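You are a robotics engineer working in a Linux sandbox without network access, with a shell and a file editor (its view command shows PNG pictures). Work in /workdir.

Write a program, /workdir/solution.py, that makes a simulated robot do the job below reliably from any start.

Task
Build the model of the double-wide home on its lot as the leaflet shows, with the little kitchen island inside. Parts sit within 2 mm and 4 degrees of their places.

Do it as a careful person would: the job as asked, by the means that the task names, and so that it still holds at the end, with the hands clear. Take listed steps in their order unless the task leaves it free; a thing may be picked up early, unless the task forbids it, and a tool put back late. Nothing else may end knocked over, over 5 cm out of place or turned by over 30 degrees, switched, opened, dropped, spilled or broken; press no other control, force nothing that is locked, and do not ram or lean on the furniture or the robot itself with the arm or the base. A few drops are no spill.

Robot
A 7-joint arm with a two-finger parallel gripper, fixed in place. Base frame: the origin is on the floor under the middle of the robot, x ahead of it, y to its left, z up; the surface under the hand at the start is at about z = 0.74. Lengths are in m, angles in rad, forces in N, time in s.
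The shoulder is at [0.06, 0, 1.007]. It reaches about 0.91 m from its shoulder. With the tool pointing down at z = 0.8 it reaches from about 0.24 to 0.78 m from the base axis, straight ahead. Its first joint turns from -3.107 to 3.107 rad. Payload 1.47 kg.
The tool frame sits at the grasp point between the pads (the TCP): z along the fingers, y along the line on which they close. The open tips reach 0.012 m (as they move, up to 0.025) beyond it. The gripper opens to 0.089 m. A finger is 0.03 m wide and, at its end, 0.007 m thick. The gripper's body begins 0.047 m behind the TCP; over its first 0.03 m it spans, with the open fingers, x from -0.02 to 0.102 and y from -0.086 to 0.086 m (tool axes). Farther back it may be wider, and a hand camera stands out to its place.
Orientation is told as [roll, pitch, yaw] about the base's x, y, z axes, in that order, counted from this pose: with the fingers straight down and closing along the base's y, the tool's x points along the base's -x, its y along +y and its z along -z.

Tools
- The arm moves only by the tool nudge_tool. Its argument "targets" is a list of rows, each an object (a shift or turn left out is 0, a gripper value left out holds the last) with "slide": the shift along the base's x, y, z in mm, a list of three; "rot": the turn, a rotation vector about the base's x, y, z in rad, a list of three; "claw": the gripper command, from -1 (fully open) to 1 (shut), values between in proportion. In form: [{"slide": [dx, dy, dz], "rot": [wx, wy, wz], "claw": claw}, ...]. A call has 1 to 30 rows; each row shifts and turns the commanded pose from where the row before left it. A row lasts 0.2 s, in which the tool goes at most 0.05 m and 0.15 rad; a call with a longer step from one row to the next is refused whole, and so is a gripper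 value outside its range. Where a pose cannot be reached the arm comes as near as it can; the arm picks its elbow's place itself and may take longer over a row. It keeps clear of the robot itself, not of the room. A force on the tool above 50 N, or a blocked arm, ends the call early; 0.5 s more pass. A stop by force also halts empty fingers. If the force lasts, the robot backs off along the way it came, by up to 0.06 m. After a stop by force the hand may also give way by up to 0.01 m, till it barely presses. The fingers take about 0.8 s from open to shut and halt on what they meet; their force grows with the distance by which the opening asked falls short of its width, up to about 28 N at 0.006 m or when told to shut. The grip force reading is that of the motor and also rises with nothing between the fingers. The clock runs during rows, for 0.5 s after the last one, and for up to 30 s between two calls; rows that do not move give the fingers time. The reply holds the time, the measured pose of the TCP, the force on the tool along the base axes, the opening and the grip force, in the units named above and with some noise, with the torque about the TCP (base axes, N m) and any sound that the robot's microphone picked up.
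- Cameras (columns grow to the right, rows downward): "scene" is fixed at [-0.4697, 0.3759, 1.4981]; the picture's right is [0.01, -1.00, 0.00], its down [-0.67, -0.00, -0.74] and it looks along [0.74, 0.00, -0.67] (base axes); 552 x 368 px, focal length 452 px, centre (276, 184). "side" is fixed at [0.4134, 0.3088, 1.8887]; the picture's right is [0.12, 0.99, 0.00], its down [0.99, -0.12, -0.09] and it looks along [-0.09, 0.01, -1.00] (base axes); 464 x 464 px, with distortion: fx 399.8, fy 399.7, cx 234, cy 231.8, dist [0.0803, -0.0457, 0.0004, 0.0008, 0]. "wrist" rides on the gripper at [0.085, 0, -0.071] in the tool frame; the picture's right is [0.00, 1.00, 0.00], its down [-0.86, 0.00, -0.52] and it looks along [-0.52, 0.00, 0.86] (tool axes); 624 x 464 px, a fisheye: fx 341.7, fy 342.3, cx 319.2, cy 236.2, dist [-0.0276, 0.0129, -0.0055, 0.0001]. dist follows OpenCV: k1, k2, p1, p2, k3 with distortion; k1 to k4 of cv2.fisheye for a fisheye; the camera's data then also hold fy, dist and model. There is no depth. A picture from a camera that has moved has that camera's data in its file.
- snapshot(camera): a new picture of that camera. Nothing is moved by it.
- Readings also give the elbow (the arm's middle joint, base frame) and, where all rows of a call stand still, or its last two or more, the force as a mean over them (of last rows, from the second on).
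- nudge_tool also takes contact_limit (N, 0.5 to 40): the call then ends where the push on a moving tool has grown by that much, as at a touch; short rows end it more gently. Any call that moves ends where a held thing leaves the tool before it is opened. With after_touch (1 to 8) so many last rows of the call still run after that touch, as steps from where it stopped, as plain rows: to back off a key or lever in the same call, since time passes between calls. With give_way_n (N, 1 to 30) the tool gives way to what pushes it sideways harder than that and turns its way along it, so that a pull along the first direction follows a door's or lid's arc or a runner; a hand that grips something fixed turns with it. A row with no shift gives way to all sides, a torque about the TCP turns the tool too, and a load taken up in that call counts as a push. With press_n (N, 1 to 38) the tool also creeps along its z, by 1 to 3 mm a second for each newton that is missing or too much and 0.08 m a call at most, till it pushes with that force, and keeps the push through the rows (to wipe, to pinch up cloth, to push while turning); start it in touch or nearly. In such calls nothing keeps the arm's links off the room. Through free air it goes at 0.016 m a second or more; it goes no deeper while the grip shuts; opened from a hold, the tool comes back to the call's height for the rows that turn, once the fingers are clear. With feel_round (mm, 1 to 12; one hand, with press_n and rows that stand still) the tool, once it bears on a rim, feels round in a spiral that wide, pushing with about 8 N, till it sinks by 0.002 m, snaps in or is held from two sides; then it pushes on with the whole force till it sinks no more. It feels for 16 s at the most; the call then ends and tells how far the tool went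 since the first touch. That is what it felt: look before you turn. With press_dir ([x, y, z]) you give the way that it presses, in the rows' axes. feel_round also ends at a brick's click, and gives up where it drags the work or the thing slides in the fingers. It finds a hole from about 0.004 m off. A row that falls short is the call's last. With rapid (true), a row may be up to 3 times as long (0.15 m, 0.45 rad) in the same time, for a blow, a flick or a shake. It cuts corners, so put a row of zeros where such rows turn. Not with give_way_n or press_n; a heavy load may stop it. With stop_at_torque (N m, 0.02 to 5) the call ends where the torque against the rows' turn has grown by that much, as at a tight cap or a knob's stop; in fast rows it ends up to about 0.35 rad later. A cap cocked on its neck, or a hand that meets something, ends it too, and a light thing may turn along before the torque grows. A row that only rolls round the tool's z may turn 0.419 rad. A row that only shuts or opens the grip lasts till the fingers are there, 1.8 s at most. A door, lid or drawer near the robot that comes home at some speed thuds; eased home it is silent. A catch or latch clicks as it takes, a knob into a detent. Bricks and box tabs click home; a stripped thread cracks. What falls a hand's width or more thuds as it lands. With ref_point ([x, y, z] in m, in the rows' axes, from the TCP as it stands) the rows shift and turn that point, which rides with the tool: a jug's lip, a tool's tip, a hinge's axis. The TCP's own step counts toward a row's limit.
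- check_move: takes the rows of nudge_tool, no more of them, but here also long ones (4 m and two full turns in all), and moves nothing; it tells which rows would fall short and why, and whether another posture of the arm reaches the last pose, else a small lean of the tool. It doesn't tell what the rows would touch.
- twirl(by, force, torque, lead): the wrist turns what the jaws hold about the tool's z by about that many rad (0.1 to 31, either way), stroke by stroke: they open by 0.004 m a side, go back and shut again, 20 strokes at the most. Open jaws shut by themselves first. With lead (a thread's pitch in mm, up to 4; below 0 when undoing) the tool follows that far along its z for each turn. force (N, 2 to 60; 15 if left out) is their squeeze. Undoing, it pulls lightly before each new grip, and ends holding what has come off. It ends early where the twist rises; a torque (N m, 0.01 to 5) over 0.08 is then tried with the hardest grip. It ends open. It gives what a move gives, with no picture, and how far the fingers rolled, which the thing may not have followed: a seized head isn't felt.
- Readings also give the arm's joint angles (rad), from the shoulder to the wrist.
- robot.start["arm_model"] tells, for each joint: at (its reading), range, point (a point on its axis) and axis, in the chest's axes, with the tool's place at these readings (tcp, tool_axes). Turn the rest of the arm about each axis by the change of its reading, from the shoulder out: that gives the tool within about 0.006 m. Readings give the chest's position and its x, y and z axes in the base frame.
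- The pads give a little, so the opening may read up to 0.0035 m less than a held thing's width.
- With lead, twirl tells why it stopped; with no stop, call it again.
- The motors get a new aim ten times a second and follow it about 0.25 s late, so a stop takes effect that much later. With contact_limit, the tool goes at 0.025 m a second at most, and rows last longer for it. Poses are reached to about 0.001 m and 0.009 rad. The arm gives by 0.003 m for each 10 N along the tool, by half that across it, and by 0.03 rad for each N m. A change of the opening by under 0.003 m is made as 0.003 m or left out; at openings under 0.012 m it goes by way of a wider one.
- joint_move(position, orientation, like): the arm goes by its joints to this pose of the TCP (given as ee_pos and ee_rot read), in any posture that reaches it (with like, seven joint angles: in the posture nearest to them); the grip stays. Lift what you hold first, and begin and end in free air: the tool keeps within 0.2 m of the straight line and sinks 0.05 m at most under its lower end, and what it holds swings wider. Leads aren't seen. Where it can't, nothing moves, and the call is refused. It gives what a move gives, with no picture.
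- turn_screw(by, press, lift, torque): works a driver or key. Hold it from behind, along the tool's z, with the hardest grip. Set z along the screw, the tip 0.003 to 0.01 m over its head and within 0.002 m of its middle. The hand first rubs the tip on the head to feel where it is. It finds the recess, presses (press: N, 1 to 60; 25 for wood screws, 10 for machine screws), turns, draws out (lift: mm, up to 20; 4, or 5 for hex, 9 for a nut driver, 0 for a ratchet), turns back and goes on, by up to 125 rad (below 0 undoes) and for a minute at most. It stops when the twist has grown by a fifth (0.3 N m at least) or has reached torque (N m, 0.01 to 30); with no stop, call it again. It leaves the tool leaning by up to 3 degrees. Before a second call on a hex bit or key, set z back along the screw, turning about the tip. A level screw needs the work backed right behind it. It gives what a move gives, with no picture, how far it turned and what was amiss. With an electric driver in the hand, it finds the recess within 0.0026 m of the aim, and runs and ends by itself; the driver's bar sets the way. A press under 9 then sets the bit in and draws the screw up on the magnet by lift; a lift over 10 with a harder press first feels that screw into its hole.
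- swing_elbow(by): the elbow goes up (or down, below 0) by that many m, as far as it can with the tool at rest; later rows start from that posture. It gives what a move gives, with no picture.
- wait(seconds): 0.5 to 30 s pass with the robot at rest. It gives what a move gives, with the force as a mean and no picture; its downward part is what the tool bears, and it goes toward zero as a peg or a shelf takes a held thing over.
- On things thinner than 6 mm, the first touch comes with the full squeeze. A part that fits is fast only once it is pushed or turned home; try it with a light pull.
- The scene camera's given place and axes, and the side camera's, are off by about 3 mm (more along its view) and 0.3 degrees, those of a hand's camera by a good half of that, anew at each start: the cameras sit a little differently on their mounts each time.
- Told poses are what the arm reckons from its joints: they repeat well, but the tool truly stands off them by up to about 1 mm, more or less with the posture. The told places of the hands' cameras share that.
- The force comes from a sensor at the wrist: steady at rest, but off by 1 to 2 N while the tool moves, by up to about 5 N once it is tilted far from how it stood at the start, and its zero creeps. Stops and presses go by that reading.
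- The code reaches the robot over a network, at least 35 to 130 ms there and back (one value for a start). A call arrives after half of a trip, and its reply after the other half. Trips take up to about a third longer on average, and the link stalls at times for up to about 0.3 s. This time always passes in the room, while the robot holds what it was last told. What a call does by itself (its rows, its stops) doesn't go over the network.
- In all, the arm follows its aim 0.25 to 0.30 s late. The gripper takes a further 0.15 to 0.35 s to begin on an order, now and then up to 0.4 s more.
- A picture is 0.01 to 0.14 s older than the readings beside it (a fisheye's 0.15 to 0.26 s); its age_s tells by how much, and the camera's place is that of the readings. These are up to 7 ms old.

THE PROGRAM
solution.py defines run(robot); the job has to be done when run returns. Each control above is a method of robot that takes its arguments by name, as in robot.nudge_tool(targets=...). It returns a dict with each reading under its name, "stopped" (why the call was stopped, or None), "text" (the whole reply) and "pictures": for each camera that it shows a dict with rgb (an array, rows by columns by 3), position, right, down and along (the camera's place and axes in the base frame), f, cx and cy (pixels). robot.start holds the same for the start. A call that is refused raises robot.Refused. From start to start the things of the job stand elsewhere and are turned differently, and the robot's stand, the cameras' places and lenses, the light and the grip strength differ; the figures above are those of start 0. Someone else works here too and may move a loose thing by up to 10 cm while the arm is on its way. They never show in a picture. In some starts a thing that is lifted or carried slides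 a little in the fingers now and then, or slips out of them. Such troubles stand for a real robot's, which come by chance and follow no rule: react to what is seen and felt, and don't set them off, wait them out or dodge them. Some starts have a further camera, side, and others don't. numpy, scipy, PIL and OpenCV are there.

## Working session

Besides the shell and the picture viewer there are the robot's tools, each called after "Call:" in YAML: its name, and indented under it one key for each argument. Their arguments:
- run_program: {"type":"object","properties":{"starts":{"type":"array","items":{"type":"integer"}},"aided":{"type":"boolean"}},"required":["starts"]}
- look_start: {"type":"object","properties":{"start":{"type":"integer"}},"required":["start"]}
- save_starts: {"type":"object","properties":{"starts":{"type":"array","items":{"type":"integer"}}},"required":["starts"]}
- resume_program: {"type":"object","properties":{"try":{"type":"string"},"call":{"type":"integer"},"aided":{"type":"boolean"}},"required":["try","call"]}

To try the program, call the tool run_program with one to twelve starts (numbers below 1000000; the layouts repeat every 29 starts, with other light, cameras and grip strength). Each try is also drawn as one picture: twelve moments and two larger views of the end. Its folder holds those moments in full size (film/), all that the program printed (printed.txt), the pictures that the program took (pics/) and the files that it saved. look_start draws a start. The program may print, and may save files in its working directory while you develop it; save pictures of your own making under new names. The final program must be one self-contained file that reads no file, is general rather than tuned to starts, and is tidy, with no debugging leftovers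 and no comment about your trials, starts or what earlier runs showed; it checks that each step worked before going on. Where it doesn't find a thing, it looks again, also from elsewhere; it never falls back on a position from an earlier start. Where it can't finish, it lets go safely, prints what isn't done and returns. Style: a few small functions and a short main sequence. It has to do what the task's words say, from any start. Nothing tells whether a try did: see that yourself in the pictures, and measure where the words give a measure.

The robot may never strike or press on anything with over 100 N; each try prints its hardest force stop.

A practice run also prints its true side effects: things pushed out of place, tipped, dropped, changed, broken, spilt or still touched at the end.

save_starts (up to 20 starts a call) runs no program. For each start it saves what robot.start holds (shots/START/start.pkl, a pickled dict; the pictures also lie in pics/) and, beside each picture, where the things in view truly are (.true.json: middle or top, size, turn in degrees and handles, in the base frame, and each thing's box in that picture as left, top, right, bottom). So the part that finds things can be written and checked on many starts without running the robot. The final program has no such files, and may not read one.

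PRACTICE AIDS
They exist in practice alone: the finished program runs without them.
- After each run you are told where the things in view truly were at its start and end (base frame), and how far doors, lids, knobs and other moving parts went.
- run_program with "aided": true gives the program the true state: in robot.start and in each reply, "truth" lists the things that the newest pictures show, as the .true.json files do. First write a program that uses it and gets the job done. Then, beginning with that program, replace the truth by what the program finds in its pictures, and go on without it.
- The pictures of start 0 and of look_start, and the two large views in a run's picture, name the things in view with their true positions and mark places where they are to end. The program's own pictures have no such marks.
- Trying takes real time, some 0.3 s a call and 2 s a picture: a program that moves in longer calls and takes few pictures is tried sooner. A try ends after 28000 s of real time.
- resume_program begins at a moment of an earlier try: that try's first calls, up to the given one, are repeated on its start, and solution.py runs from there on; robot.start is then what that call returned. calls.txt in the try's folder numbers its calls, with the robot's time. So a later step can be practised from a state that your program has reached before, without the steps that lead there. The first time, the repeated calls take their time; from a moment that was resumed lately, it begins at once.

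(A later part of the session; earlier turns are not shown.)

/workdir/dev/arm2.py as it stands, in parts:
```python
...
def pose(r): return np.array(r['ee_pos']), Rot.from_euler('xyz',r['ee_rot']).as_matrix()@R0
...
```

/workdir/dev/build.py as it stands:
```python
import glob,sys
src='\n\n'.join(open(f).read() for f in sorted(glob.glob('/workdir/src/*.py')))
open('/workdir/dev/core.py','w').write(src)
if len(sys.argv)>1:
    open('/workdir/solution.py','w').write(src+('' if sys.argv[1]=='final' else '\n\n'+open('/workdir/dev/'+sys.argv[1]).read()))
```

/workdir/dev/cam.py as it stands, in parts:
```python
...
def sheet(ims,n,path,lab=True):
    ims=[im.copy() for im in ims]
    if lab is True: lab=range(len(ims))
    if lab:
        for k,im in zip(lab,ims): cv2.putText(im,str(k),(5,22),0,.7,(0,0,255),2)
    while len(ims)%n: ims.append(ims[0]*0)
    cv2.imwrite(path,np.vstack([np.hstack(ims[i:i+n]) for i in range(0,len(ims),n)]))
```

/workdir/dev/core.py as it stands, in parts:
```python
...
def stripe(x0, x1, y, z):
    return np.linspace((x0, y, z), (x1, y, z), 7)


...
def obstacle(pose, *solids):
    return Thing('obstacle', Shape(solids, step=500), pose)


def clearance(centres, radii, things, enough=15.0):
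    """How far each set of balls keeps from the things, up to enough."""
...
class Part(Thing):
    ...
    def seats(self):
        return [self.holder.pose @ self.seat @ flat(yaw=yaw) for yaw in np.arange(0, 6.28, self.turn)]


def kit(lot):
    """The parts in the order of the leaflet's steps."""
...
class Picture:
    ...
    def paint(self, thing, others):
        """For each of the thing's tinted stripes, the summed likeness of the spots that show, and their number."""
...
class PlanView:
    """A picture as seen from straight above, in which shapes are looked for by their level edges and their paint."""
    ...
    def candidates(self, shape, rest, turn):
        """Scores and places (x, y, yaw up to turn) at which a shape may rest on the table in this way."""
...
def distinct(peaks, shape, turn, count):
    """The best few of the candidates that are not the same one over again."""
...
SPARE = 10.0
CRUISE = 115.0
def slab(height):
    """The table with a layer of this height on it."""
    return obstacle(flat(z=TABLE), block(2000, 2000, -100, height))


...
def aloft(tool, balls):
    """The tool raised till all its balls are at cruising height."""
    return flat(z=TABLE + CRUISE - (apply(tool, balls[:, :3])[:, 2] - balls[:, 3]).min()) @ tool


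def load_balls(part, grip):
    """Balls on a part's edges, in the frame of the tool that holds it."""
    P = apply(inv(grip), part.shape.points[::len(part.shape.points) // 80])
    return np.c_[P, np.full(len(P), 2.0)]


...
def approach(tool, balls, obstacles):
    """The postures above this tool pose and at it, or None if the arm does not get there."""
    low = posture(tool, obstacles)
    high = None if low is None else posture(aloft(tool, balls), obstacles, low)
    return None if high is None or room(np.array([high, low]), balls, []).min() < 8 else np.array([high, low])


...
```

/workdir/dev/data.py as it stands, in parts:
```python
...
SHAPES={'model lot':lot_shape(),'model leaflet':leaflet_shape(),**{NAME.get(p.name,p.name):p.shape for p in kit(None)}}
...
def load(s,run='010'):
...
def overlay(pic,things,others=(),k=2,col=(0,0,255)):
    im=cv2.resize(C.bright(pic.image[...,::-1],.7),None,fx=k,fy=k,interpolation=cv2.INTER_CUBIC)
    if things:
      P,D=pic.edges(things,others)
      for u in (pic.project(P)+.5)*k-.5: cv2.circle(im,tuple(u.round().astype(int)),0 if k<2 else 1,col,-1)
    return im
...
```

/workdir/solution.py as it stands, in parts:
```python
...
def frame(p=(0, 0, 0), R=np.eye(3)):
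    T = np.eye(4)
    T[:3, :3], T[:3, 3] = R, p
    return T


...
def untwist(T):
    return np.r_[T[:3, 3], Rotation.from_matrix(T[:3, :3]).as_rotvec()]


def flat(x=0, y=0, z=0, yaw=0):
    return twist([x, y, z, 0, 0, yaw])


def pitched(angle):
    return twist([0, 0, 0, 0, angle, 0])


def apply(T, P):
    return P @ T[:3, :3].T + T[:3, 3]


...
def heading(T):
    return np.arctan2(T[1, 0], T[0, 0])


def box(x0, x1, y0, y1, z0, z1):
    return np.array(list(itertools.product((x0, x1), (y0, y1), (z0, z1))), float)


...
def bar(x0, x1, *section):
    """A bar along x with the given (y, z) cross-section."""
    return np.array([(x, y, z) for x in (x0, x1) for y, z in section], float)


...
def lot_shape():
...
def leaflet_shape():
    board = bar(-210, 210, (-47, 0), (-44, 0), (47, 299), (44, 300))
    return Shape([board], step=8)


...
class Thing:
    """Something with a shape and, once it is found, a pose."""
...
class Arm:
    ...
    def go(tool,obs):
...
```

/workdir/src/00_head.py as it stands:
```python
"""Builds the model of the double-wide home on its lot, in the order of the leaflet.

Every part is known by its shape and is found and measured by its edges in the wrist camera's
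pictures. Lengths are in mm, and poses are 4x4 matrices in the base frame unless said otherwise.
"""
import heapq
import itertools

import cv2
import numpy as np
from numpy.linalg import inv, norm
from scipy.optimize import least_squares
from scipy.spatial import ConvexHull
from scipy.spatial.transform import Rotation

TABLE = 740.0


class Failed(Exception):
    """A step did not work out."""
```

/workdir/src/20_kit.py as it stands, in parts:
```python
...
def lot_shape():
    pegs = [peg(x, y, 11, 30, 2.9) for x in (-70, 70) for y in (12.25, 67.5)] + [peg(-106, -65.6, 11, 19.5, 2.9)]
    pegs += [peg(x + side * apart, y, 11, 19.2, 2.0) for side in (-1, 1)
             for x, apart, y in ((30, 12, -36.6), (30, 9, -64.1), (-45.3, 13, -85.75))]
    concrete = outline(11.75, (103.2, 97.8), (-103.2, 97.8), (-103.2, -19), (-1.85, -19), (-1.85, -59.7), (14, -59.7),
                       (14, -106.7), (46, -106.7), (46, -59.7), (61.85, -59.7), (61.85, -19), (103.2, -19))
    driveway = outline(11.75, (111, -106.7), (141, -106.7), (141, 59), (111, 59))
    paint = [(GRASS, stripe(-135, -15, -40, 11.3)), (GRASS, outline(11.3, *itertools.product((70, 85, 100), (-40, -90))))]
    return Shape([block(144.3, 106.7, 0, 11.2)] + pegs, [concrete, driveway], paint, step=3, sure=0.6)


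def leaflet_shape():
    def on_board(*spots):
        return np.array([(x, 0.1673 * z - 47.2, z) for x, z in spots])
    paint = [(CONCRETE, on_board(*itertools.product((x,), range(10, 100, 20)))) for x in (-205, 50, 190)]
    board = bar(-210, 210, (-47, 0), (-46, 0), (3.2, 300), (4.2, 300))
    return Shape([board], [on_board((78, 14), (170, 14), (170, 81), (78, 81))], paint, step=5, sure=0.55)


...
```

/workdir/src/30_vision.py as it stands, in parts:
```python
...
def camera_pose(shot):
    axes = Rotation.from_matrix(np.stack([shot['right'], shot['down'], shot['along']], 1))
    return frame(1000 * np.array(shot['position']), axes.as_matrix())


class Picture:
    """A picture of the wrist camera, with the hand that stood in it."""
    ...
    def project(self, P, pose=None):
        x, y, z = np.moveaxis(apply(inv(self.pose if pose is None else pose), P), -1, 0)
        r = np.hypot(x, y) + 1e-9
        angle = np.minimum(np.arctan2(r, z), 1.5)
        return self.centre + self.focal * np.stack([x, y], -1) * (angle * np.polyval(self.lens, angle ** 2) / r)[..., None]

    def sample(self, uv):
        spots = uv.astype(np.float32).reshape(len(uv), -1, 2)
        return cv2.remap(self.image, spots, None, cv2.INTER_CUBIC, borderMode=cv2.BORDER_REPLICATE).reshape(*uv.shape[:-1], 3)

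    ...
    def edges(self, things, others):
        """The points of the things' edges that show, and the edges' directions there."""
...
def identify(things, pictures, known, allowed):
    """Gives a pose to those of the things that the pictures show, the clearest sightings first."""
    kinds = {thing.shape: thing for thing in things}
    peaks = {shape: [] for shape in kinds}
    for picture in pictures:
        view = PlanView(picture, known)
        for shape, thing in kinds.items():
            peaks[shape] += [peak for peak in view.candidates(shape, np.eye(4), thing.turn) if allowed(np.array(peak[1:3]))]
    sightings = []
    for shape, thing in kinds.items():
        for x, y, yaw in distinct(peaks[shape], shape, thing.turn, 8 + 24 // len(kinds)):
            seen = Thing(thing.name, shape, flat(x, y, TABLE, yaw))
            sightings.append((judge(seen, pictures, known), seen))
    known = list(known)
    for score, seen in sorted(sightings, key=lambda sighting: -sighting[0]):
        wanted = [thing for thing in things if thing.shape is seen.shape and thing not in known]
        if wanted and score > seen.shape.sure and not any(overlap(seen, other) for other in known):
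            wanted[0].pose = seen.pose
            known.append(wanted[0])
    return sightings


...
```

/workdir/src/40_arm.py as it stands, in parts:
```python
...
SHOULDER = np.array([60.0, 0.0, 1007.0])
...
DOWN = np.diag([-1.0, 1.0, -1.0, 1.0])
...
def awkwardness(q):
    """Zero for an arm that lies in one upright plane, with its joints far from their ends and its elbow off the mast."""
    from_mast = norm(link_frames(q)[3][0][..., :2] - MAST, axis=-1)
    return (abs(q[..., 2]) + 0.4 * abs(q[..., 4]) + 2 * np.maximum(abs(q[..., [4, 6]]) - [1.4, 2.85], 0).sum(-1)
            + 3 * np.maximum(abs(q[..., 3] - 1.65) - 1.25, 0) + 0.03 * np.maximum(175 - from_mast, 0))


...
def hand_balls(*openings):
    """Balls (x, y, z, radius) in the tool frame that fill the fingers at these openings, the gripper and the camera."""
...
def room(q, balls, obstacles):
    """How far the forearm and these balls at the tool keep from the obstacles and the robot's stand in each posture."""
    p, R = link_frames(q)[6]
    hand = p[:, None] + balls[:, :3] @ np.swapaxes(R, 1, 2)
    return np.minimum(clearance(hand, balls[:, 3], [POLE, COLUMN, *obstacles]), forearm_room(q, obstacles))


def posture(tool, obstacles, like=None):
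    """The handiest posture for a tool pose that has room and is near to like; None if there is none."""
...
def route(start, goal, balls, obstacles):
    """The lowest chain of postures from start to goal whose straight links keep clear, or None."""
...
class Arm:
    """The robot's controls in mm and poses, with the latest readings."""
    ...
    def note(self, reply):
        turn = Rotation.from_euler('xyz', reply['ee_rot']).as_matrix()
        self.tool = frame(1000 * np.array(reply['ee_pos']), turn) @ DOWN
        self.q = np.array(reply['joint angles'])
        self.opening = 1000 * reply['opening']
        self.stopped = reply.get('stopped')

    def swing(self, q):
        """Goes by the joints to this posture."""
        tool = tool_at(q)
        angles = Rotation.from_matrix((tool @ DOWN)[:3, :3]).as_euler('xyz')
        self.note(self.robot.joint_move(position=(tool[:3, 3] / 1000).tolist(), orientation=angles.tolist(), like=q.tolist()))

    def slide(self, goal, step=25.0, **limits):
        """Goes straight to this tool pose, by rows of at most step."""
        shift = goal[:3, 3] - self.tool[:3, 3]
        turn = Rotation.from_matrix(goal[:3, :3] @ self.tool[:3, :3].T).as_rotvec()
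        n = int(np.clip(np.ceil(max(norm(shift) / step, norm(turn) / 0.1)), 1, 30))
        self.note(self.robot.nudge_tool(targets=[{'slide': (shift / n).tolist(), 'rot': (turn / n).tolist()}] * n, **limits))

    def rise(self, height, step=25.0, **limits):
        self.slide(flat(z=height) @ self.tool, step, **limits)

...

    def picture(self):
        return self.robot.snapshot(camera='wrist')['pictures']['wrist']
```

```bash
cd /workdir && cat > src/60_site.py <<'E'
# ---------------------------------------------------------------- moving about and looking

class Site:
    """What is known of the table and the things on it, with the arm's ways to move and to look there."""

    def __init__(self, robot):
        self.arm = Arm(robot)
        self.mount = inv(self.arm.tool) @ camera_pose(robot.start['pictures']['wrist'])
        self.correction, self.white, self.table = np.eye(4), None, None
        self.lot, self.leaflet = Thing('lot', lot_shape()), Thing('leaflet', leaflet_shape())
        self.parts, self.built = kit(self.lot), [self.lot]
        self.fixtures = [slab(310)]
        self.held = self.grip = None

    def things(self):
        return [thing for thing in (self.lot, self.leaflet, *self.parts) if thing.pose is not None]

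    def balls(self):
        hand = hand_balls(self.arm.opening)
        return np.vstack([load_balls(self.held, self.grip), hand]) if self.held else hand

    def climb(self):
        """Rises straight up till the hand and its load are above everything on the table."""
        high = aloft(self.arm.tool, self.balls())
        if high[2, 3] > self.arm.tool[2, 3] + 3:
            self.arm.slide(high)

    def travel(self, goal):
        """Goes to this posture over everything on the table."""
        self.climb()
        stops = route(self.arm.q, goal, self.balls(), [slab(CRUISE - 20)] + self.fixtures)
        if stops is None:
            raise Failed('there is no free way')
        for a, b in zip(stops, stops[1:]):
            for q in np.linspace(a, b, int(abs(b - a).max() / 1.5) + 2)[1:]:
                self.arm.swing(q)

    def go_above(self, tool):
        stops = approach(tool, self.balls(), self.fixtures)
        if stops is None:
            raise Failed('the place is out of reach')
        self.travel(stops[0])

    def look(self):
        shot = self.arm.picture()
        if self.held:
            self.held.pose = self.arm.tool @ inv(self.grip)
        white = np.full(3, 1.3 * shot['rgb'].mean()) if self.white is None else self.white
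        return Picture(shot, self.arm.tool, self.arm.opening, self.correction, white)

    def look_at(self, spot, distance, side, lean=0.0):
        """Takes a picture of a spot from above, with the camera on about this side of the hand and leaning that way."""
        obstacles = [slab(CRUISE - 20)] + self.fixtures
        for more, turn in itertools.product((0, -0.2, 0.2, -0.45, 0.45), (0, 0.5, -0.5, 1, -1)):
            camera = flat(*spot[:2], TABLE, side + turn) @ pitched(lean + more) @ flat(z=distance) @ DOWN @ flat(yaw=-np.pi / 2)
            q = posture(camera @ inv(self.mount), obstacles)
            if q is not None and awkwardness(q) < 1.3 and room(q[None], self.balls(), obstacles) > 12:
                with contextlib.suppress(Failed):
                    self.travel(q)
                    return self.look()
        return None

    def on_table(self, spot):
        """Whether a part may lie at this spot."""
        x, y, _ = apply(inv(self.table), np.r_[spot, TABLE])
        return abs(x) < 750 and -400 < y < 90


def find_lot(site):
    """Finds the lot and the leaflet behind it from high up, and returns the pictures taken."""
    pictures = []
    for azimuth, reach in ((0.4, 350), (-0.3, 350), (1.1, 350), (0.1, 450), (0.8, 450), (-1.1, 350), (1.9, 350)):
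        picture = site.look_at(SHOULDER + apply(flat(yaw=azimuth), np.array([reach, 0, 0])), 470, azimuth, 0.15)
        if picture and site.lot.pose is None:
            identify([site.lot], [picture], [], lambda spot: norm(spot - SHOULDER[:2]) < 800)
        if picture and site.lot.pose is not None:
            concrete = apply(site.lot.pose, stripe(-50, 50, 40, 12))
            if site.white is None:
                site.white = picture.white = np.median(picture.sample(picture.project(concrete)), 0)
            pictures.append(picture)
            identify([site.leaflet], [picture], [site.lot], lambda spot: norm(spot - site.lot.pose[:2, 3]) < 400)
        if site.leaflet.pose is not None:
            return pictures
    raise Failed('the lot and its leaflet are not in sight')


def survey(site):
    """Finds the lot, the leaflet and the parts, and measures how the camera sits on the hand."""
    pictures = find_lot(site)
    stand = bar(-210, 210, (-47, 0), (47, 0), (3, 300), (8, 300))
    window = [box(-2000, 2000, 112, 500, 0, 1000), box(-2000, 2000, 96, 500, 0, 68)]
    site.fixtures = [obstacle(site.leaflet.pose, stand, *window)]
    site.table = site.leaflet.pose @ flat(x=(inv(site.leaflet.pose) @ site.lot.pose)[0, 3])
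    back = heading(site.table) + np.pi / 2
    pictures += [site.look_at(site.lot.pose[:3, 3], 270, back + turn, 0.3) for turn in (np.pi / 2, -np.pi / 2)]
    views = [site.look_at(apply(site.table, np.array([x, -140, 0])), 290, back) for x in (-440, -250, 250, 410)]
    site.correction = calibrate(site.lot, list(filter(None, pictures + views)), [site.leaflet])
    for picture in filter(None, views):
        picture.pose = picture.told @ site.correction
    identify(site.parts, list(filter(None, views)), site.things(), site.on_table)
    search(site, site.parts)


def search(site, parts, near=None):
    """Looks for those of the parts whose place is not known: round a spot if one is given, then all over the table."""
    back = heading(site.table) + np.pi / 2
    views = [] if near is None else [(near, 260, back), (near, 200, back + 1), (near, 200, back - 1)]
    views += [(apply(site.table, np.array([x, y, 0])), 210, back) for y in (-50, -220) for x in (-470, -320, 320, 450)]
    for spot, distance, side in views:
        missing = [part for part in parts if part.pose is None]
        picture = missing and site.look_at(spot, distance, side)
        if picture:
            identify(missing, [picture], site.things(), site.on_table)


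def review(site, picture, parts):
    """Fits those of the parts that the picture should show to it, and forgets the places of those that are gone."""
    for part in parts:
        others = site.things()
        if part.pose is not None and len(picture.edges([part], others)[0]) > 0.12 * len(part.shape.points):
            probe = Thing(part.name, part.shape, part.pose)
            others.remove(part)
            part.pose = probe.pose if judge(probe, [picture], others) > 0.6 * part.shape.sure else None
E
cat > src/70_job.py <<'E'
# ---------------------------------------------------------------- building

def descend(site, tool, step=5.0):
    """Goes straight to a tool pose, and stops at a touch."""
    site.arm.slide(tool, step, contact_limit=4)
    if site.arm.stopped:
        raise Failed('the hand met something on its way')


def pick(site, part, grip, width):
    """Takes the part up with this grip."""
    arm, place = site.arm, part.pose
    site.climb()
    arm.grip(width + SPARE)
    site.go_above(part.pose @ grip)
    for height in (30, 0):
        loose = [other for other in site.parts if other not in site.built and other.pose is not None]
        review(site, site.look(), [other for other in loose if norm(other.pose[:3, 3] - place[:3, 3]) < 130 + other.shape.high[0]])
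        if any(other.pose is None for other in loose):
            raise Failed('something has been moved')
        if height:
            arm.slide(flat(z=arm.tool[2, 3] - (part.pose @ grip)[2, 3]) @ part.pose @ grip)
        descend(site, flat(z=height) @ part.pose @ grip)
    arm.slide(part.pose @ grip, 2)
    site.grip = inv(part.pose) @ arm.tool
    arm.grip(0)
    if not -4 < arm.opening - width < 2:
        arm.grip(width + SPARE)
        raise Failed('the fingers did not close on it')
    site.held, site.grip[:3, :3], site.grip[:3, 3] = part, grip[:3, :3], site.grip[:3, 3] - grip[:3, 1] * (grip[:3, 1] @ (site.grip - grip)[:3, 3])
    arm.rise(15, 5)


def sight_building(site, picture, pivot):
    """Fits the lot and all that is built on it to the picture."""
    level = flat(*site.lot.pose[:2, 3], TABLE, heading(site.lot.pose)) @ inv(site.lot.pose)
    for thing in site.built:
        thing.pose = level @ thing.pose
    support, _ = picture.fit(site.built, (1.5, 1.5, 1, 0.004, 0.004, 0.008), site.things(), pivot)
    if support < 0.35:
        raise Failed('the lot is not where it was')


def sight_load(site, picture):
    """Measures how the held part sits in the fingers."""
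    tool = site.arm.tool
    support, _ = picture.fit([site.held], (1.5, 0.5, 1, 0.006, 0.02, 0.006), site.things(), tool)
    if support < 0.3:
        raise Failed('the part does not sit in the fingers as it did')
    site.grip = inv(site.held.pose) @ tool


def release(site):
    site.held.pose, site.held = site.arm.tool @ inv(site.grip), None
    site.arm.grip(site.arm.opening + SPARE + 1)
    site.arm.rise(20, 5)


def insert(site, part, which):
    """Brings the held part to this one of its seats, pushes it home and lets go."""
    arm = site.arm

    def above(height, aside=0.0):
        return frame(site.lot.pose[:3, :3] @ [0, aside, height]) @ part.seats()[which] @ site.grip

    def sight():
        picture = site.look()
        sight_building(site, picture, part.seats()[which])
        if part.holder is not site.lot:
            picture.fit([part.holder], (0.4, 0.4, 0.2, 0.002, 0.002, 0.003), site.things())
        sight_load(site, picture)

    site.go_above(above(0, part.aside))
    sight()
    arm.slide(above(arm.tool[2, 3] - above(0)[2, 3], part.aside))
    descend(site, above(part.hover, part.aside))
    for _ in range(3):
        for _ in range(3):
            sight()
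            off = norm(above(part.hover)[:2, 3] - arm.tool[:2, 3])
            arm.slide(above(part.hover), 2)
            if off < 0.6:
                break
        arm.slide(above(-1.5), 1.2, contact_limit=6)
        if arm.tool[2, 3] - above(0)[2, 3] < 2:
            return release(site)
        arm.slide(above(part.hover), 3)
    raise Failed('it does not go home')


def check_seat(site, part, which):
    """Looks whether the part sits in its place."""
    picture = site.look()
    sight_building(site, picture, part.seats()[which])
    part.pose = part.seats()[which]
    support, _ = picture.fit([part], (1.2, 1.2, 1.2, 0.015, 0.015, 0.015), site.things())
    off = untwist(inv(part.seats()[which]) @ part.pose)
    if support < 0.3 or norm(off[:3]) > 1.8 or norm(off[3:]) > 0.06:
        raise Failed('it does not sit in its place')
    part.pose = part.seats()[which]
    site.built.append(part)


def free_places(site, part):
    """Poses on the bare table at which the part has room all round."""
    others = [thing for thing in site.things() + site.fixtures if thing is not part]
    spots = [site.table @ flat(x, y) for x in range(-480, 420, 30) for y in (-220, -180, -140)]
    gaps = clearance(np.array([spot[None, :3, 3] for spot in spots]), 0, others, part.shape.high[0] + 70)
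    best = max(zip(gaps, spots), key=lambda pair: pair[0] - 0.05 * abs(norm(pair[1][:2, 3] - SHOULDER[:2]) - 480))[1]
    return [best @ flat(yaw=yaw) for yaw in np.arange(0, 6.28, np.pi / 4)]


def set_down(site, place):
    """Lays the held part on the table."""
    site.go_above(place @ site.grip)
    sight_load(site, site.look())
    descend(site, flat(z=8) @ place @ site.grip)
    site.arm.slide(flat(z=-2) @ place @ site.grip, 1.2, contact_limit=4)
    release(site)


def install(site, part):
    """Takes the part from where it lies to its seat, by way of a free place if no one grip serves for both."""
    cost, grip, width, seat = plan(part, part.seats(), site.things() + site.fixtures)
    if cost > 4.5:
        cost, grip, width, place = plan(part, free_places(site, part), site.things() + site.fixtures)
        if grip is None:
            raise Failed('there is no way to grip it')
        pick(site, part, grip, width)
        set_down(site, place)
        cost, grip, width, seat = plan(part, part.seats(), site.things() + site.fixtures)
    which = int(np.argmin([norm(seat - one) for one in part.seats()]))
    pick(site, part, grip, width)
    insert(site, part, which)
    check_seat(site, part, which)


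def run(robot):
    site = Site(robot)
    if site.arm.tool[2, 3] < 1100:
        site.arm.rise(1100 - site.arm.tool[2, 3])
    survey(site)
    for part in site.parts:
        for _ in range(3):
            near = part.pose
            try:
                install(site, part)
                break
            except Failed as why:
                print(f'{part.name}: {why}')
                if site.held:
                    release(site)
                search(site, site.parts, near[:3, 3])
    site.climb()
E
python3 - <<'E'
s=open('/workdir/src/00_head.py').read()
open('/workdir/src/00_head.py','w').write(s.replace('import heapq','import contextlib\nimport heapq'))
s=open('/workdir/src/40_arm.py').read()
s=s.replace("""        self.note(self.robot.joint_move(position=(tool[:3, 3] / 1000).tolist(), orientation=angles.tolist(), like=q.tolist()))
""","""        try:
            self.note(self.robot.joint_move(position=(tool[:3, 3] / 1000).tolist(), orientation=angles.tolist(), like=q.tolist()))
        except self.robot.Refused as refusal:
            raise Failed('the arm refuses the move') from refusal
        if self.stopped:
            raise Failed('the arm was stopped on its way')
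""")
s=s.replace("""    def picture(self):
        return""","""    def picture(self):
        self.note(self.robot.wait(seconds=0.5))
        return""")
open('/workdir/src/40_arm.py','w').write(s)
s=open('/workdir/src/30_vision.py').read()
open('/workdir/src/30_vision.py','w').write(s.replace("    return sightings\n",""))
E
cat > dev/w_log.py <<'E'
# ---- development logging wrapper
import pickle as _pk, time as _tm, sys as _sys
np.set_printoptions(precision=2,suppress=True,linewidth=170)
_NAME={'back chassis':'model chassis','front chassis':'model chassis','grey section':'grey model section','cream section':'cream model section','island':'model island','porch':'model porch','stairway':'model stairway','canopy':'porch canopy','sign':'yard sign','tree':'model tree','lot':'model lot','leaflet':'model leaflet'}
_G=dict(n=0,t=0,site=None,truth=None,reply=None,pic=-1)
_out=open('trace.txt','w')
def _p(*a): print(f"[{_G['n']} t{_G['t']:.0f} c{_tm.process_time():.0f}]",*a,file=_out,flush=True)
class _Robot:
    def __init__(s,r): s.r=r; s.start=r.start; s.Refused=r.Refused
    def __getattr__(s,k):
        f=getattr(s.r,k)
        def g(**kw):
            try: r=f(**kw)
            except s.r.Refused as e: _p('REFUSED',k,str(e)[:200]); raise
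            _G['n']+=1; _G['t']=r.get('time',_G['t']); _G['reply']=r
            if r.get('truth'): _G['truth']=r['truth']
            if k=='nudge_tool':
                rows=kw['targets']; sh=np.sum([x.get('slide',[0,0,0]) for x in rows],0)
                if 'contact_limit' in kw or r['stopped'] or 'claw' in rows[0] or 'press_n' in kw: _p('   nudge',sh,rows[0].get('claw',''),'->',1000*np.array(r['ee_pos']),'F',np.array(r['wrist_force']),'op',round(1000*r['opening'],1),r['stopped'] or '')
            elif r.get('stopped'): _p('  ',k,r['stopped'])
            t=r.get('text','')
            for line in t.split('\n'):
                if 'sound' in line.lower() or 'heard' in line.lower(): _p('   ',line[:150])
            return r
        return g
def _terr(th):
    c=[t for t in _G['truth'] or [] if t['name']==_NAME.get(th.name,th.name)]
    if not c or th.pose is None: return ''
    mid=apply(th.pose,(th.shape.low+th.shape.high)/2); t=min(c,key=lambda t:norm(1000*np.array(t['centre'])-mid))
    per=np.degrees(th.turn); return f"truth-est {1000*np.array(t['centre'])-mid} yaw {(t['yaw']-np.degrees(heading(th.pose))+per/2)%per-per/2:.1f} tilt {t['tilt']}"
_look=Site.look
def look(self):
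    p=_look(self); _G['pic']+=1; _G['site']=self
    _pk.dump(dict(cam={k:v for k,v in _G['reply']['pictures']['wrist'].items()},tool=p.tool,opening=self.arm.opening,q=self.arm.q,correction=self.correction,white=p.white,truth=_G['truth'],poses={t.name:t.pose for t in self.things()},built=[t.name for t in self.built],held=self.held and self.held.name,by=_sys._getframe(1).f_code.co_name),open(f"look{_G['pic']:03d}.pkl",'wb'))
    _p(f"look {_G['pic']}",_sys._getframe(1).f_code.co_name); return p
Site.look=look
_fit=Picture.fit
def fit(self,things,slack,others,pivot=None):
    a=things[0].pose; pv=a if pivot is None else pivot; r=_fit(self,things,slack,others,pivot); by=_sys._getframe(1).f_code.co_name
    if by not in('judge',):
        d=untwist(inv(pv)@things[0].pose@inv(a)@pv); _p(f'   fit {things[0].name}+{len(things)-1} {r[0]:.2f}/{r[1]}',d[:3],1000*d[3:],_terr(things[0]))
    return r
Picture.fit=fit
_judge=judge
def judge(thing,pictures,others):
    a=thing.pose; r=_judge(thing,pictures,others)
    if _sys._getframe(1).f_code.co_name!='identify': _p(f'   judge {thing.name} {r:.2f}',untwist(inv(a)@thing.pose)[[0,1,2,5]],_terr(thing))
    return r
_identify=identify
def identify(things,*a,**k):
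    r=_identify(things,*a,**k)
    for t in things: _p('   identify',t.name,'-' if t.pose is None else t.pose[:3,3],_terr(t))
    return r
_plan=plan
def plan(part,*a,**k):
    r=_plan(part,*a,**k); _p('PLAN',part.name,f'{r[0]:.1f}','' if r[1] is None else f'w{r[2]} at {r[1][:3,3]} pitch {np.degrees(np.arcsin(r[1][2,0])):.0f} head {np.degrees(heading(r[1])):.0f}'); return r
plan.__name__='plan'
_cal=calibrate
def calibrate(*a): X=_cal(*a); v=untwist(X); _p('CALIB',v[:3],1000*v[3:]); return X
_init=Failed.__init__
def _finit(self,*a): _init(self,*a); _p('FAILED',*a)
Failed.__init__=_finit
_run=run
def run(robot):
    _run(_Robot(robot)); _p('END')
E
python3 dev/build.py w_log.py; wc -l solution.py
```

```text
1243 solution.py
```

Call:
run_program:
  starts: [9]
  aided: true

```text
start 9: the program crashed; ended at 58 s after 28 calls; force stops 0; side effects: none; picture: runs/011_start9/film.png
truly, at the start (base frame, m): model lot middle [0.405, 0.047, 0.755], turned -90.0 degrees; model chassis middle [0.383, 0.232, 0.746], turned 2.0 degrees; model chassis middle [0.413, 0.343, 0.746], turned 1.0 degrees; cream model section middle [0.335, 0.483, 0.76], turned -57.0 degrees; grey model section middle [0.482, 0.557, 0.76], turned 75.0 degrees; model island middle [0.457, 0.286, 0.746], turned 21.0 degrees; cooler roof middle [0.402, -0.154, 0.755], turned -7.0 degrees; chimney roof middle [0.42, -0.255, 0.758], turned -8.0 degrees; ridge cap middle [0.395, -0.353, 0.752], turned 5.0 degrees; model porch middle [0.585, 0.514, 0.748], turned -31.0 degrees; model stairway middle [0.467, 0.404, 0.746], turned 164.0 degrees; porch canopy middle [0.615, -0.316, 0.768], turned 95.0 degrees; model tree middle [0.595, -0.21, 0.778], turned -92.0 degrees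; yard sign middle [0.542, -0.363, 0.758], turned 170.0 degrees; model leaflet middle [0.583, 0.06, 0.89], turned -89.0 degrees; wide window middle [0.706, 0.1, 1.085], slid to -0.0 (shut 0.0, open 0.3)
truly, at the end (base frame, m): model lot middle [0.405, 0.047, 0.755], turned -90.0 degrees; model chassis middle [0.383, 0.232, 0.746], turned 2.0 degrees; model chassis middle [0.413, 0.343, 0.746], turned 1.0 degrees; cream model section middle [0.335, 0.483, 0.76], turned -57.0 degrees; grey model section middle [0.482, 0.557, 0.76], turned 75.0 degrees; model island middle [0.457, 0.286, 0.746], turned 21.0 degrees; cooler roof middle [0.402, -0.154, 0.755], turned -7.0 degrees; chimney roof middle [0.42, -0.255, 0.758], turned -8.0 degrees; ridge cap middle [0.395, -0.353, 0.752], turned 5.0 degrees; model porch middle [0.585, 0.514, 0.748], turned -31.0 degrees; model stairway middle [0.467, 0.404, 0.746], turned 164.0 degrees; porch canopy middle [0.615, -0.316, 0.768], turned 95.0 degrees; model tree middle [0.595, -0.21, 0.778], turned -92.0 degrees; yard sign middle [0.542, -0.363, 0.758], turned 170.0 degrees
truly, parts that move: wide window slides from 0 (shut) to 300 (open) mm: -0 at the start, -0 to -0 on the way, -0 at the end
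Traceback (most recent call last):
  File "solution.py", line 1243, in run
    _run(_Robot(robot)); _p('END')
    ~~~~^^^^^^^^^^^^^^^
  File "solution.py", line 1164, in run
    survey(site)
    ~~~~~~^^^^^^
  File "solution.py", line 986, in survey
    pictures = find_lot(site)
  File "solution.py", line 981, in find_lot
    raise Failed('the lot and its leaflet are not in sight')
<run_path>.Failed: the lot and its leaflet are not in sight
```

```bash
cd /workdir && cat runs/011_start9/trace.txt; wc -l src/*.py; cat > dev/lk.py <<'E'
from data import *
import glob
PARTS={p.name:p for p in kit(None)}; PARTS['lot']=Thing('lot',SHAPES['model lot']); PARTS['leaflet']=Thing('leaflet',SHAPES['model leaflet'])
def rdir(run): return sorted(glob.glob(f'/workdir/runs/{run}*'))[-1]
def lk(run,k):
    l=pickle.load(open(f'{rdir(run)}/look{k:03d}.pkl','rb')); p=Picture(l['cam'],l['tool'],l['opening'],l['correction'],l['white']); p.log=l
    T={n:Thing(n,PARTS[n].shape,pose,PARTS[n].turn) for n,pose in l['poses'].items()}
    return p,T
if __name__=='__main__':
    run=sys.argv[1]; ims=[]
    for a in sys.argv[2:]:
        p,T=lk(run,int(a.rstrip('o'))); ims.append(overlay(p,list(T.values()) if a.endswith('o') else [],k=1))
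    C.sheet(ims,min(3,len(ims)),'/workdir/view/a.png',sys.argv[2:])
E
python3 dev/lk.py 011 0 1 2
```

```text
[5 t7 c1] look 0 look_at
[5 t7 c4]    identify lot - 
[8 t13 c4] look 1 look_at
[8 t13 c7]    identify lot - 
[11 t19 c7] look 2 look_at
[11 t19 c10]    identify lot - 
[14 t26 c10] look 3 look_at
[14 t26 c13]    identify lot - 
[17 t32 c13] look 4 look_at
[17 t32 c16]    identify lot - 
[22 t44 c17] look 5 look_at
[22 t44 c20]    identify lot - 
[28 t58 c20] look 6 look_at
[28 t58 c21]    identify lot - 
[28 t58 c21] FAILED the lot and its leaflet are not in sight
   21 src/00_head.py
  166 src/10_geometry.py
  142 src/20_kit.py
  273 src/30_vision.py
  191 src/40_arm.py
   92 src/50_plan.py
  123 src/60_site.py
  154 src/70_job.py
 1162 total
```

View /workdir/view/a.png

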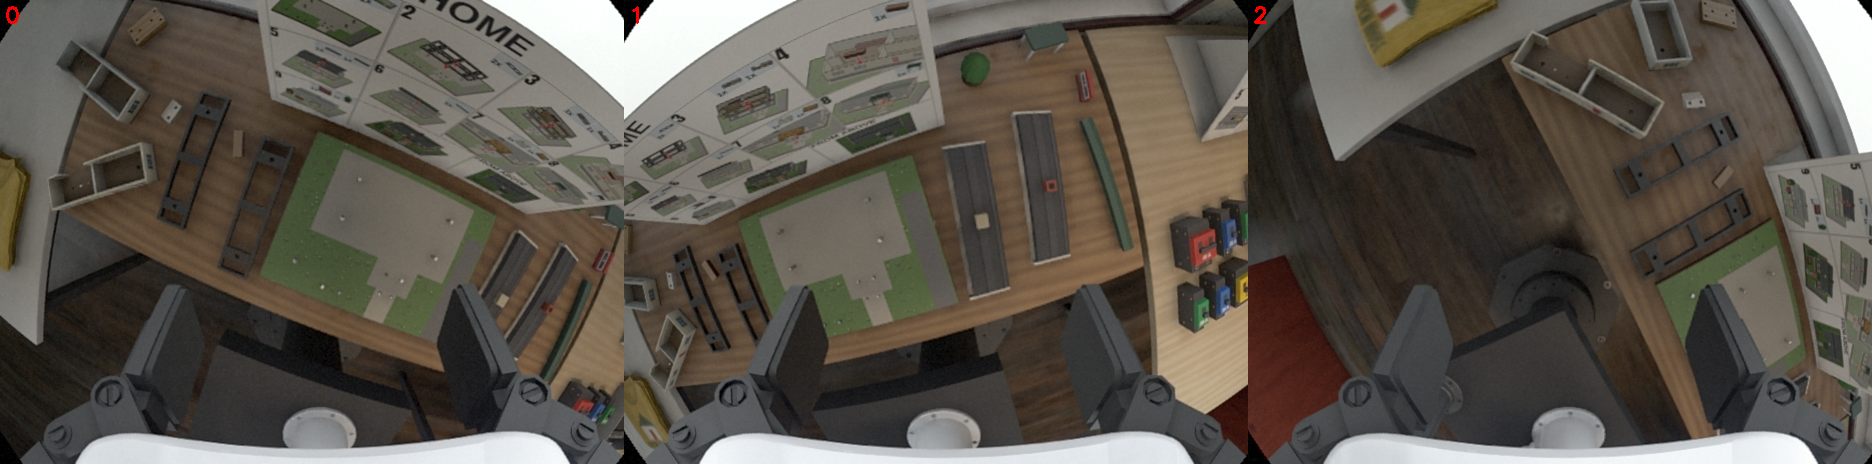

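```bash
cd /workdir && export OMP_NUM_THREADS=1 OPENBLAS_NUM_THREADS=1 && python3 - <<'E'
import sys; sys.path.insert(0,'dev')
from lk import *
for k in (0,1):
    p,T=lk('011',k); lot=PARTS['lot']; true=flat(405,47,740,-np.pi/2)
    print(p.white,np.median(p.sample(p.project(apply(true,stripe(-50,50,40,12)))),0),p.grain)
    pk=PlanView(p,[]).candidates(lot.shape,np.eye(4),2*np.pi)
    for x,y,yaw in distinct(pk,lot.shape,2*np.pi,4):
        t=Thing('lot',lot.shape,flat(x,y,740,yaw)); sc=judge(t,[p],[]); print(round(x),round(y),round(yaw,2),sc,p.support([t],[]),p.paint(t,[]).ravel(),err(true,t.pose))
E
```

```text
[64.47 64.47 64.47] [66.77 60.62 52.77] 3.5495024
407 46 4.7 0.5796073982009545 (np.float64(0.8357029991630416), 800) [5.2  7.   3.74 6.  ] [-0.44  3.38 -1.7   0.12]
412 46 4.8 0.579245317656174 (np.float64(0.8354222156359418), 800) [5.21 7.   3.74 6.  ] [-0.44  3.38 -1.65  0.14]
417 51 4.59 0.29544204599408547 (np.float64(0.4262657754884681), 811) [5.04 7.   3.72 6.  ] [-3.07  5.74 -0.14 -2.21]
403 56 4.9 0.12556416673178822 (np.float64(0.19821630053918884), 790) [4.35 7.   2.47 5.  ] [-0.11 -4.22  0.15 11.14]
[84.68 84.68 84.68] [76.25 70.96 60.9 ] 3.6925826
406 43 4.72 0.5816362133818332 (np.float64(0.8304762034559631), 878) [1.42 2.   3.91 6.  ] [ 0.66  2.66 -2.24  0.16]
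410 53 4.83 0.4425362700252749 (np.float64(0.6349030240399974), 877) [1.4  2.   3.96 6.  ] [ 2.45  3.36 -0.31  1.2 ]
471 48 1.59 0.22451364574820026 (np.float64(0.4083191692920523), 897) [4.45 7.   1.88 6.  ] [   0.31   65.38   -1.06 -179.15]
424 39 4.59 0.16655408797995183 (np.float64(0.29381878453408444), 849) [1.36 3.   2.09 6.  ] [34.66  8.65  0.18 -6.64]
```

```bash
cd /workdir && sed -i 's/paint, step=3, sure=0.6)/paint, step=3, sure=0.45)/; s/paint, step=5, sure=0.55)/paint, step=5, sure=0.5)/' src/20_kit.py && sed -i "s/np.full(3, 1.3 \* shot\['rgb'\].mean())/np.array([1.35, 1.27, 1.16]) * shot['rgb'].mean()/" src/60_site.py && python3 dev/build.py w_log.py
```

```text
(no output)
```

Call:
run_program:
  starts: [9]
  aided: true

```text
start 9: the program crashed; ended at 385 s after 243 calls; force stops 0; side effects: none; picture: runs/012_start9/film.png
truly, at the start (base frame, m): model lot middle [0.405, 0.047, 0.755], turned -90.0 degrees; model chassis middle [0.383, 0.232, 0.746], turned 2.0 degrees; model chassis middle [0.413, 0.343, 0.746], turned 1.0 degrees; cream model section middle [0.335, 0.483, 0.76], turned -57.0 degrees; grey model section middle [0.482, 0.557, 0.76], turned 75.0 degrees; model island middle [0.457, 0.286, 0.746], turned 21.0 degrees; cooler roof middle [0.402, -0.154, 0.755], turned -7.0 degrees; chimney roof middle [0.42, -0.255, 0.758], turned -8.0 degrees; ridge cap middle [0.395, -0.353, 0.752], turned 5.0 degrees; model porch middle [0.585, 0.514, 0.748], turned -31.0 degrees; model stairway middle [0.467, 0.404, 0.746], turned 164.0 degrees; porch canopy middle [0.615, -0.316, 0.768], turned 95.0 degrees; model tree middle [0.595, -0.21, 0.778], turned -92.0 degrees; yard sign middle [0.542, -0.363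, 0.758], turned 170.0 degrees; model leaflet middle [0.583, 0.06, 0.89], turned -89.0 degrees; wide window middle [0.706, 0.1, 1.085], slid to -0.0 (shut 0.0, open 0.3)
truly, at the end (base frame, m): model lot middle [0.405, 0.047, 0.755], turned -90.0 degrees; model chassis middle [0.473, 0.048, 0.758], turned -90.0 degrees; model chassis middle [0.418, 0.047, 0.758], turned -90.0 degrees; cream model section middle [0.418, 0.048, 0.784], turned -90.0 degrees; grey model section middle [0.482, 0.557, 0.76], turned 75.0 degrees; model island middle [0.437, 0.096, 0.775], turned -95.0 degrees; cooler roof middle [0.402, -0.154, 0.755], turned -7.0 degrees; chimney roof middle [0.42, -0.255, 0.758], turned -8.0 degrees; ridge cap middle [0.395, -0.353, 0.752], turned 5.0 degrees; model porch middle [0.585, 0.514, 0.748], turned -31.0 degrees; model stairway middle [0.467, 0.404, 0.746], turned 164.0 degrees; porch canopy middle [0.615, -0.316, 0.768], turned 95.0 degrees; model tree middle [0.595, -0.21, 0.778], turned -92.0 degrees; yard sign middle [0.542, -0.363, 0.758], turned 170.0 degrees; model leaflet middle [0.583, 0.06, 0.89], turned -89.0 degrees; wide window middle [0.706, 0.1, 1.085], slid to -0.0 (shut 0.0, open 0.3)
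truly, parts that move: wide window slides from 0 (shut) to 300 (open) mm: -0 at the start, -0 to -0 on the way, -0 at the end
front chassis: something has been moved
grey section: something has been moved
grey section: something has been moved
grey section: something has been moved
island: it does not go home
island: something has been moved
Traceback (most recent call last):
  File "solution.py", line 1243, in run
    _run(_Robot(robot)); _p('END')
    ~~~~^^^^^^^^^^^^^^^
  File "solution.py", line 1169, in run
    install(site, part)
    ~~~~~~~^^^^^^^^^^^^
  File "solution.py", line 1146, in install
    cost, grip, width, seat = plan(part, part.seats(), site.things() + site.fixtures)
                              ~~~~^^^^^^^^^^^^^^^^^^^^^^^^^^^^^^^^^^^^^^^^^^^^^^^^^^^
  File "solution.py", line 1234, in plan
    r=_plan(part,*a,**k); _p('PLAN',part.name,f'{r[0]:.1f}','' if r[1] is None else f'w{r[2]} at {r[1][:3,3]} pitch {np.degrees(np.arcsin(r[1][2,0])):.0f} head {np.degrees(heading(r[1])):.0f}'); return r
  File "solution.py", line 874, in plan
    tools, widths, costs = grips(part)
                           ~~~~~^^^^^^
  File "solution.py", line 840, in grips
    keep = (part.pose @ tools)[:, 2, 2] < -0.6
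            ~~~~~~~~~~^~~~~~~
ValueError: matmul: Input operand 0 does not have enough dimensions (has 0, gufunc core with signature (n?,k),(k,m?)->(n?,m?) requires 1)
```

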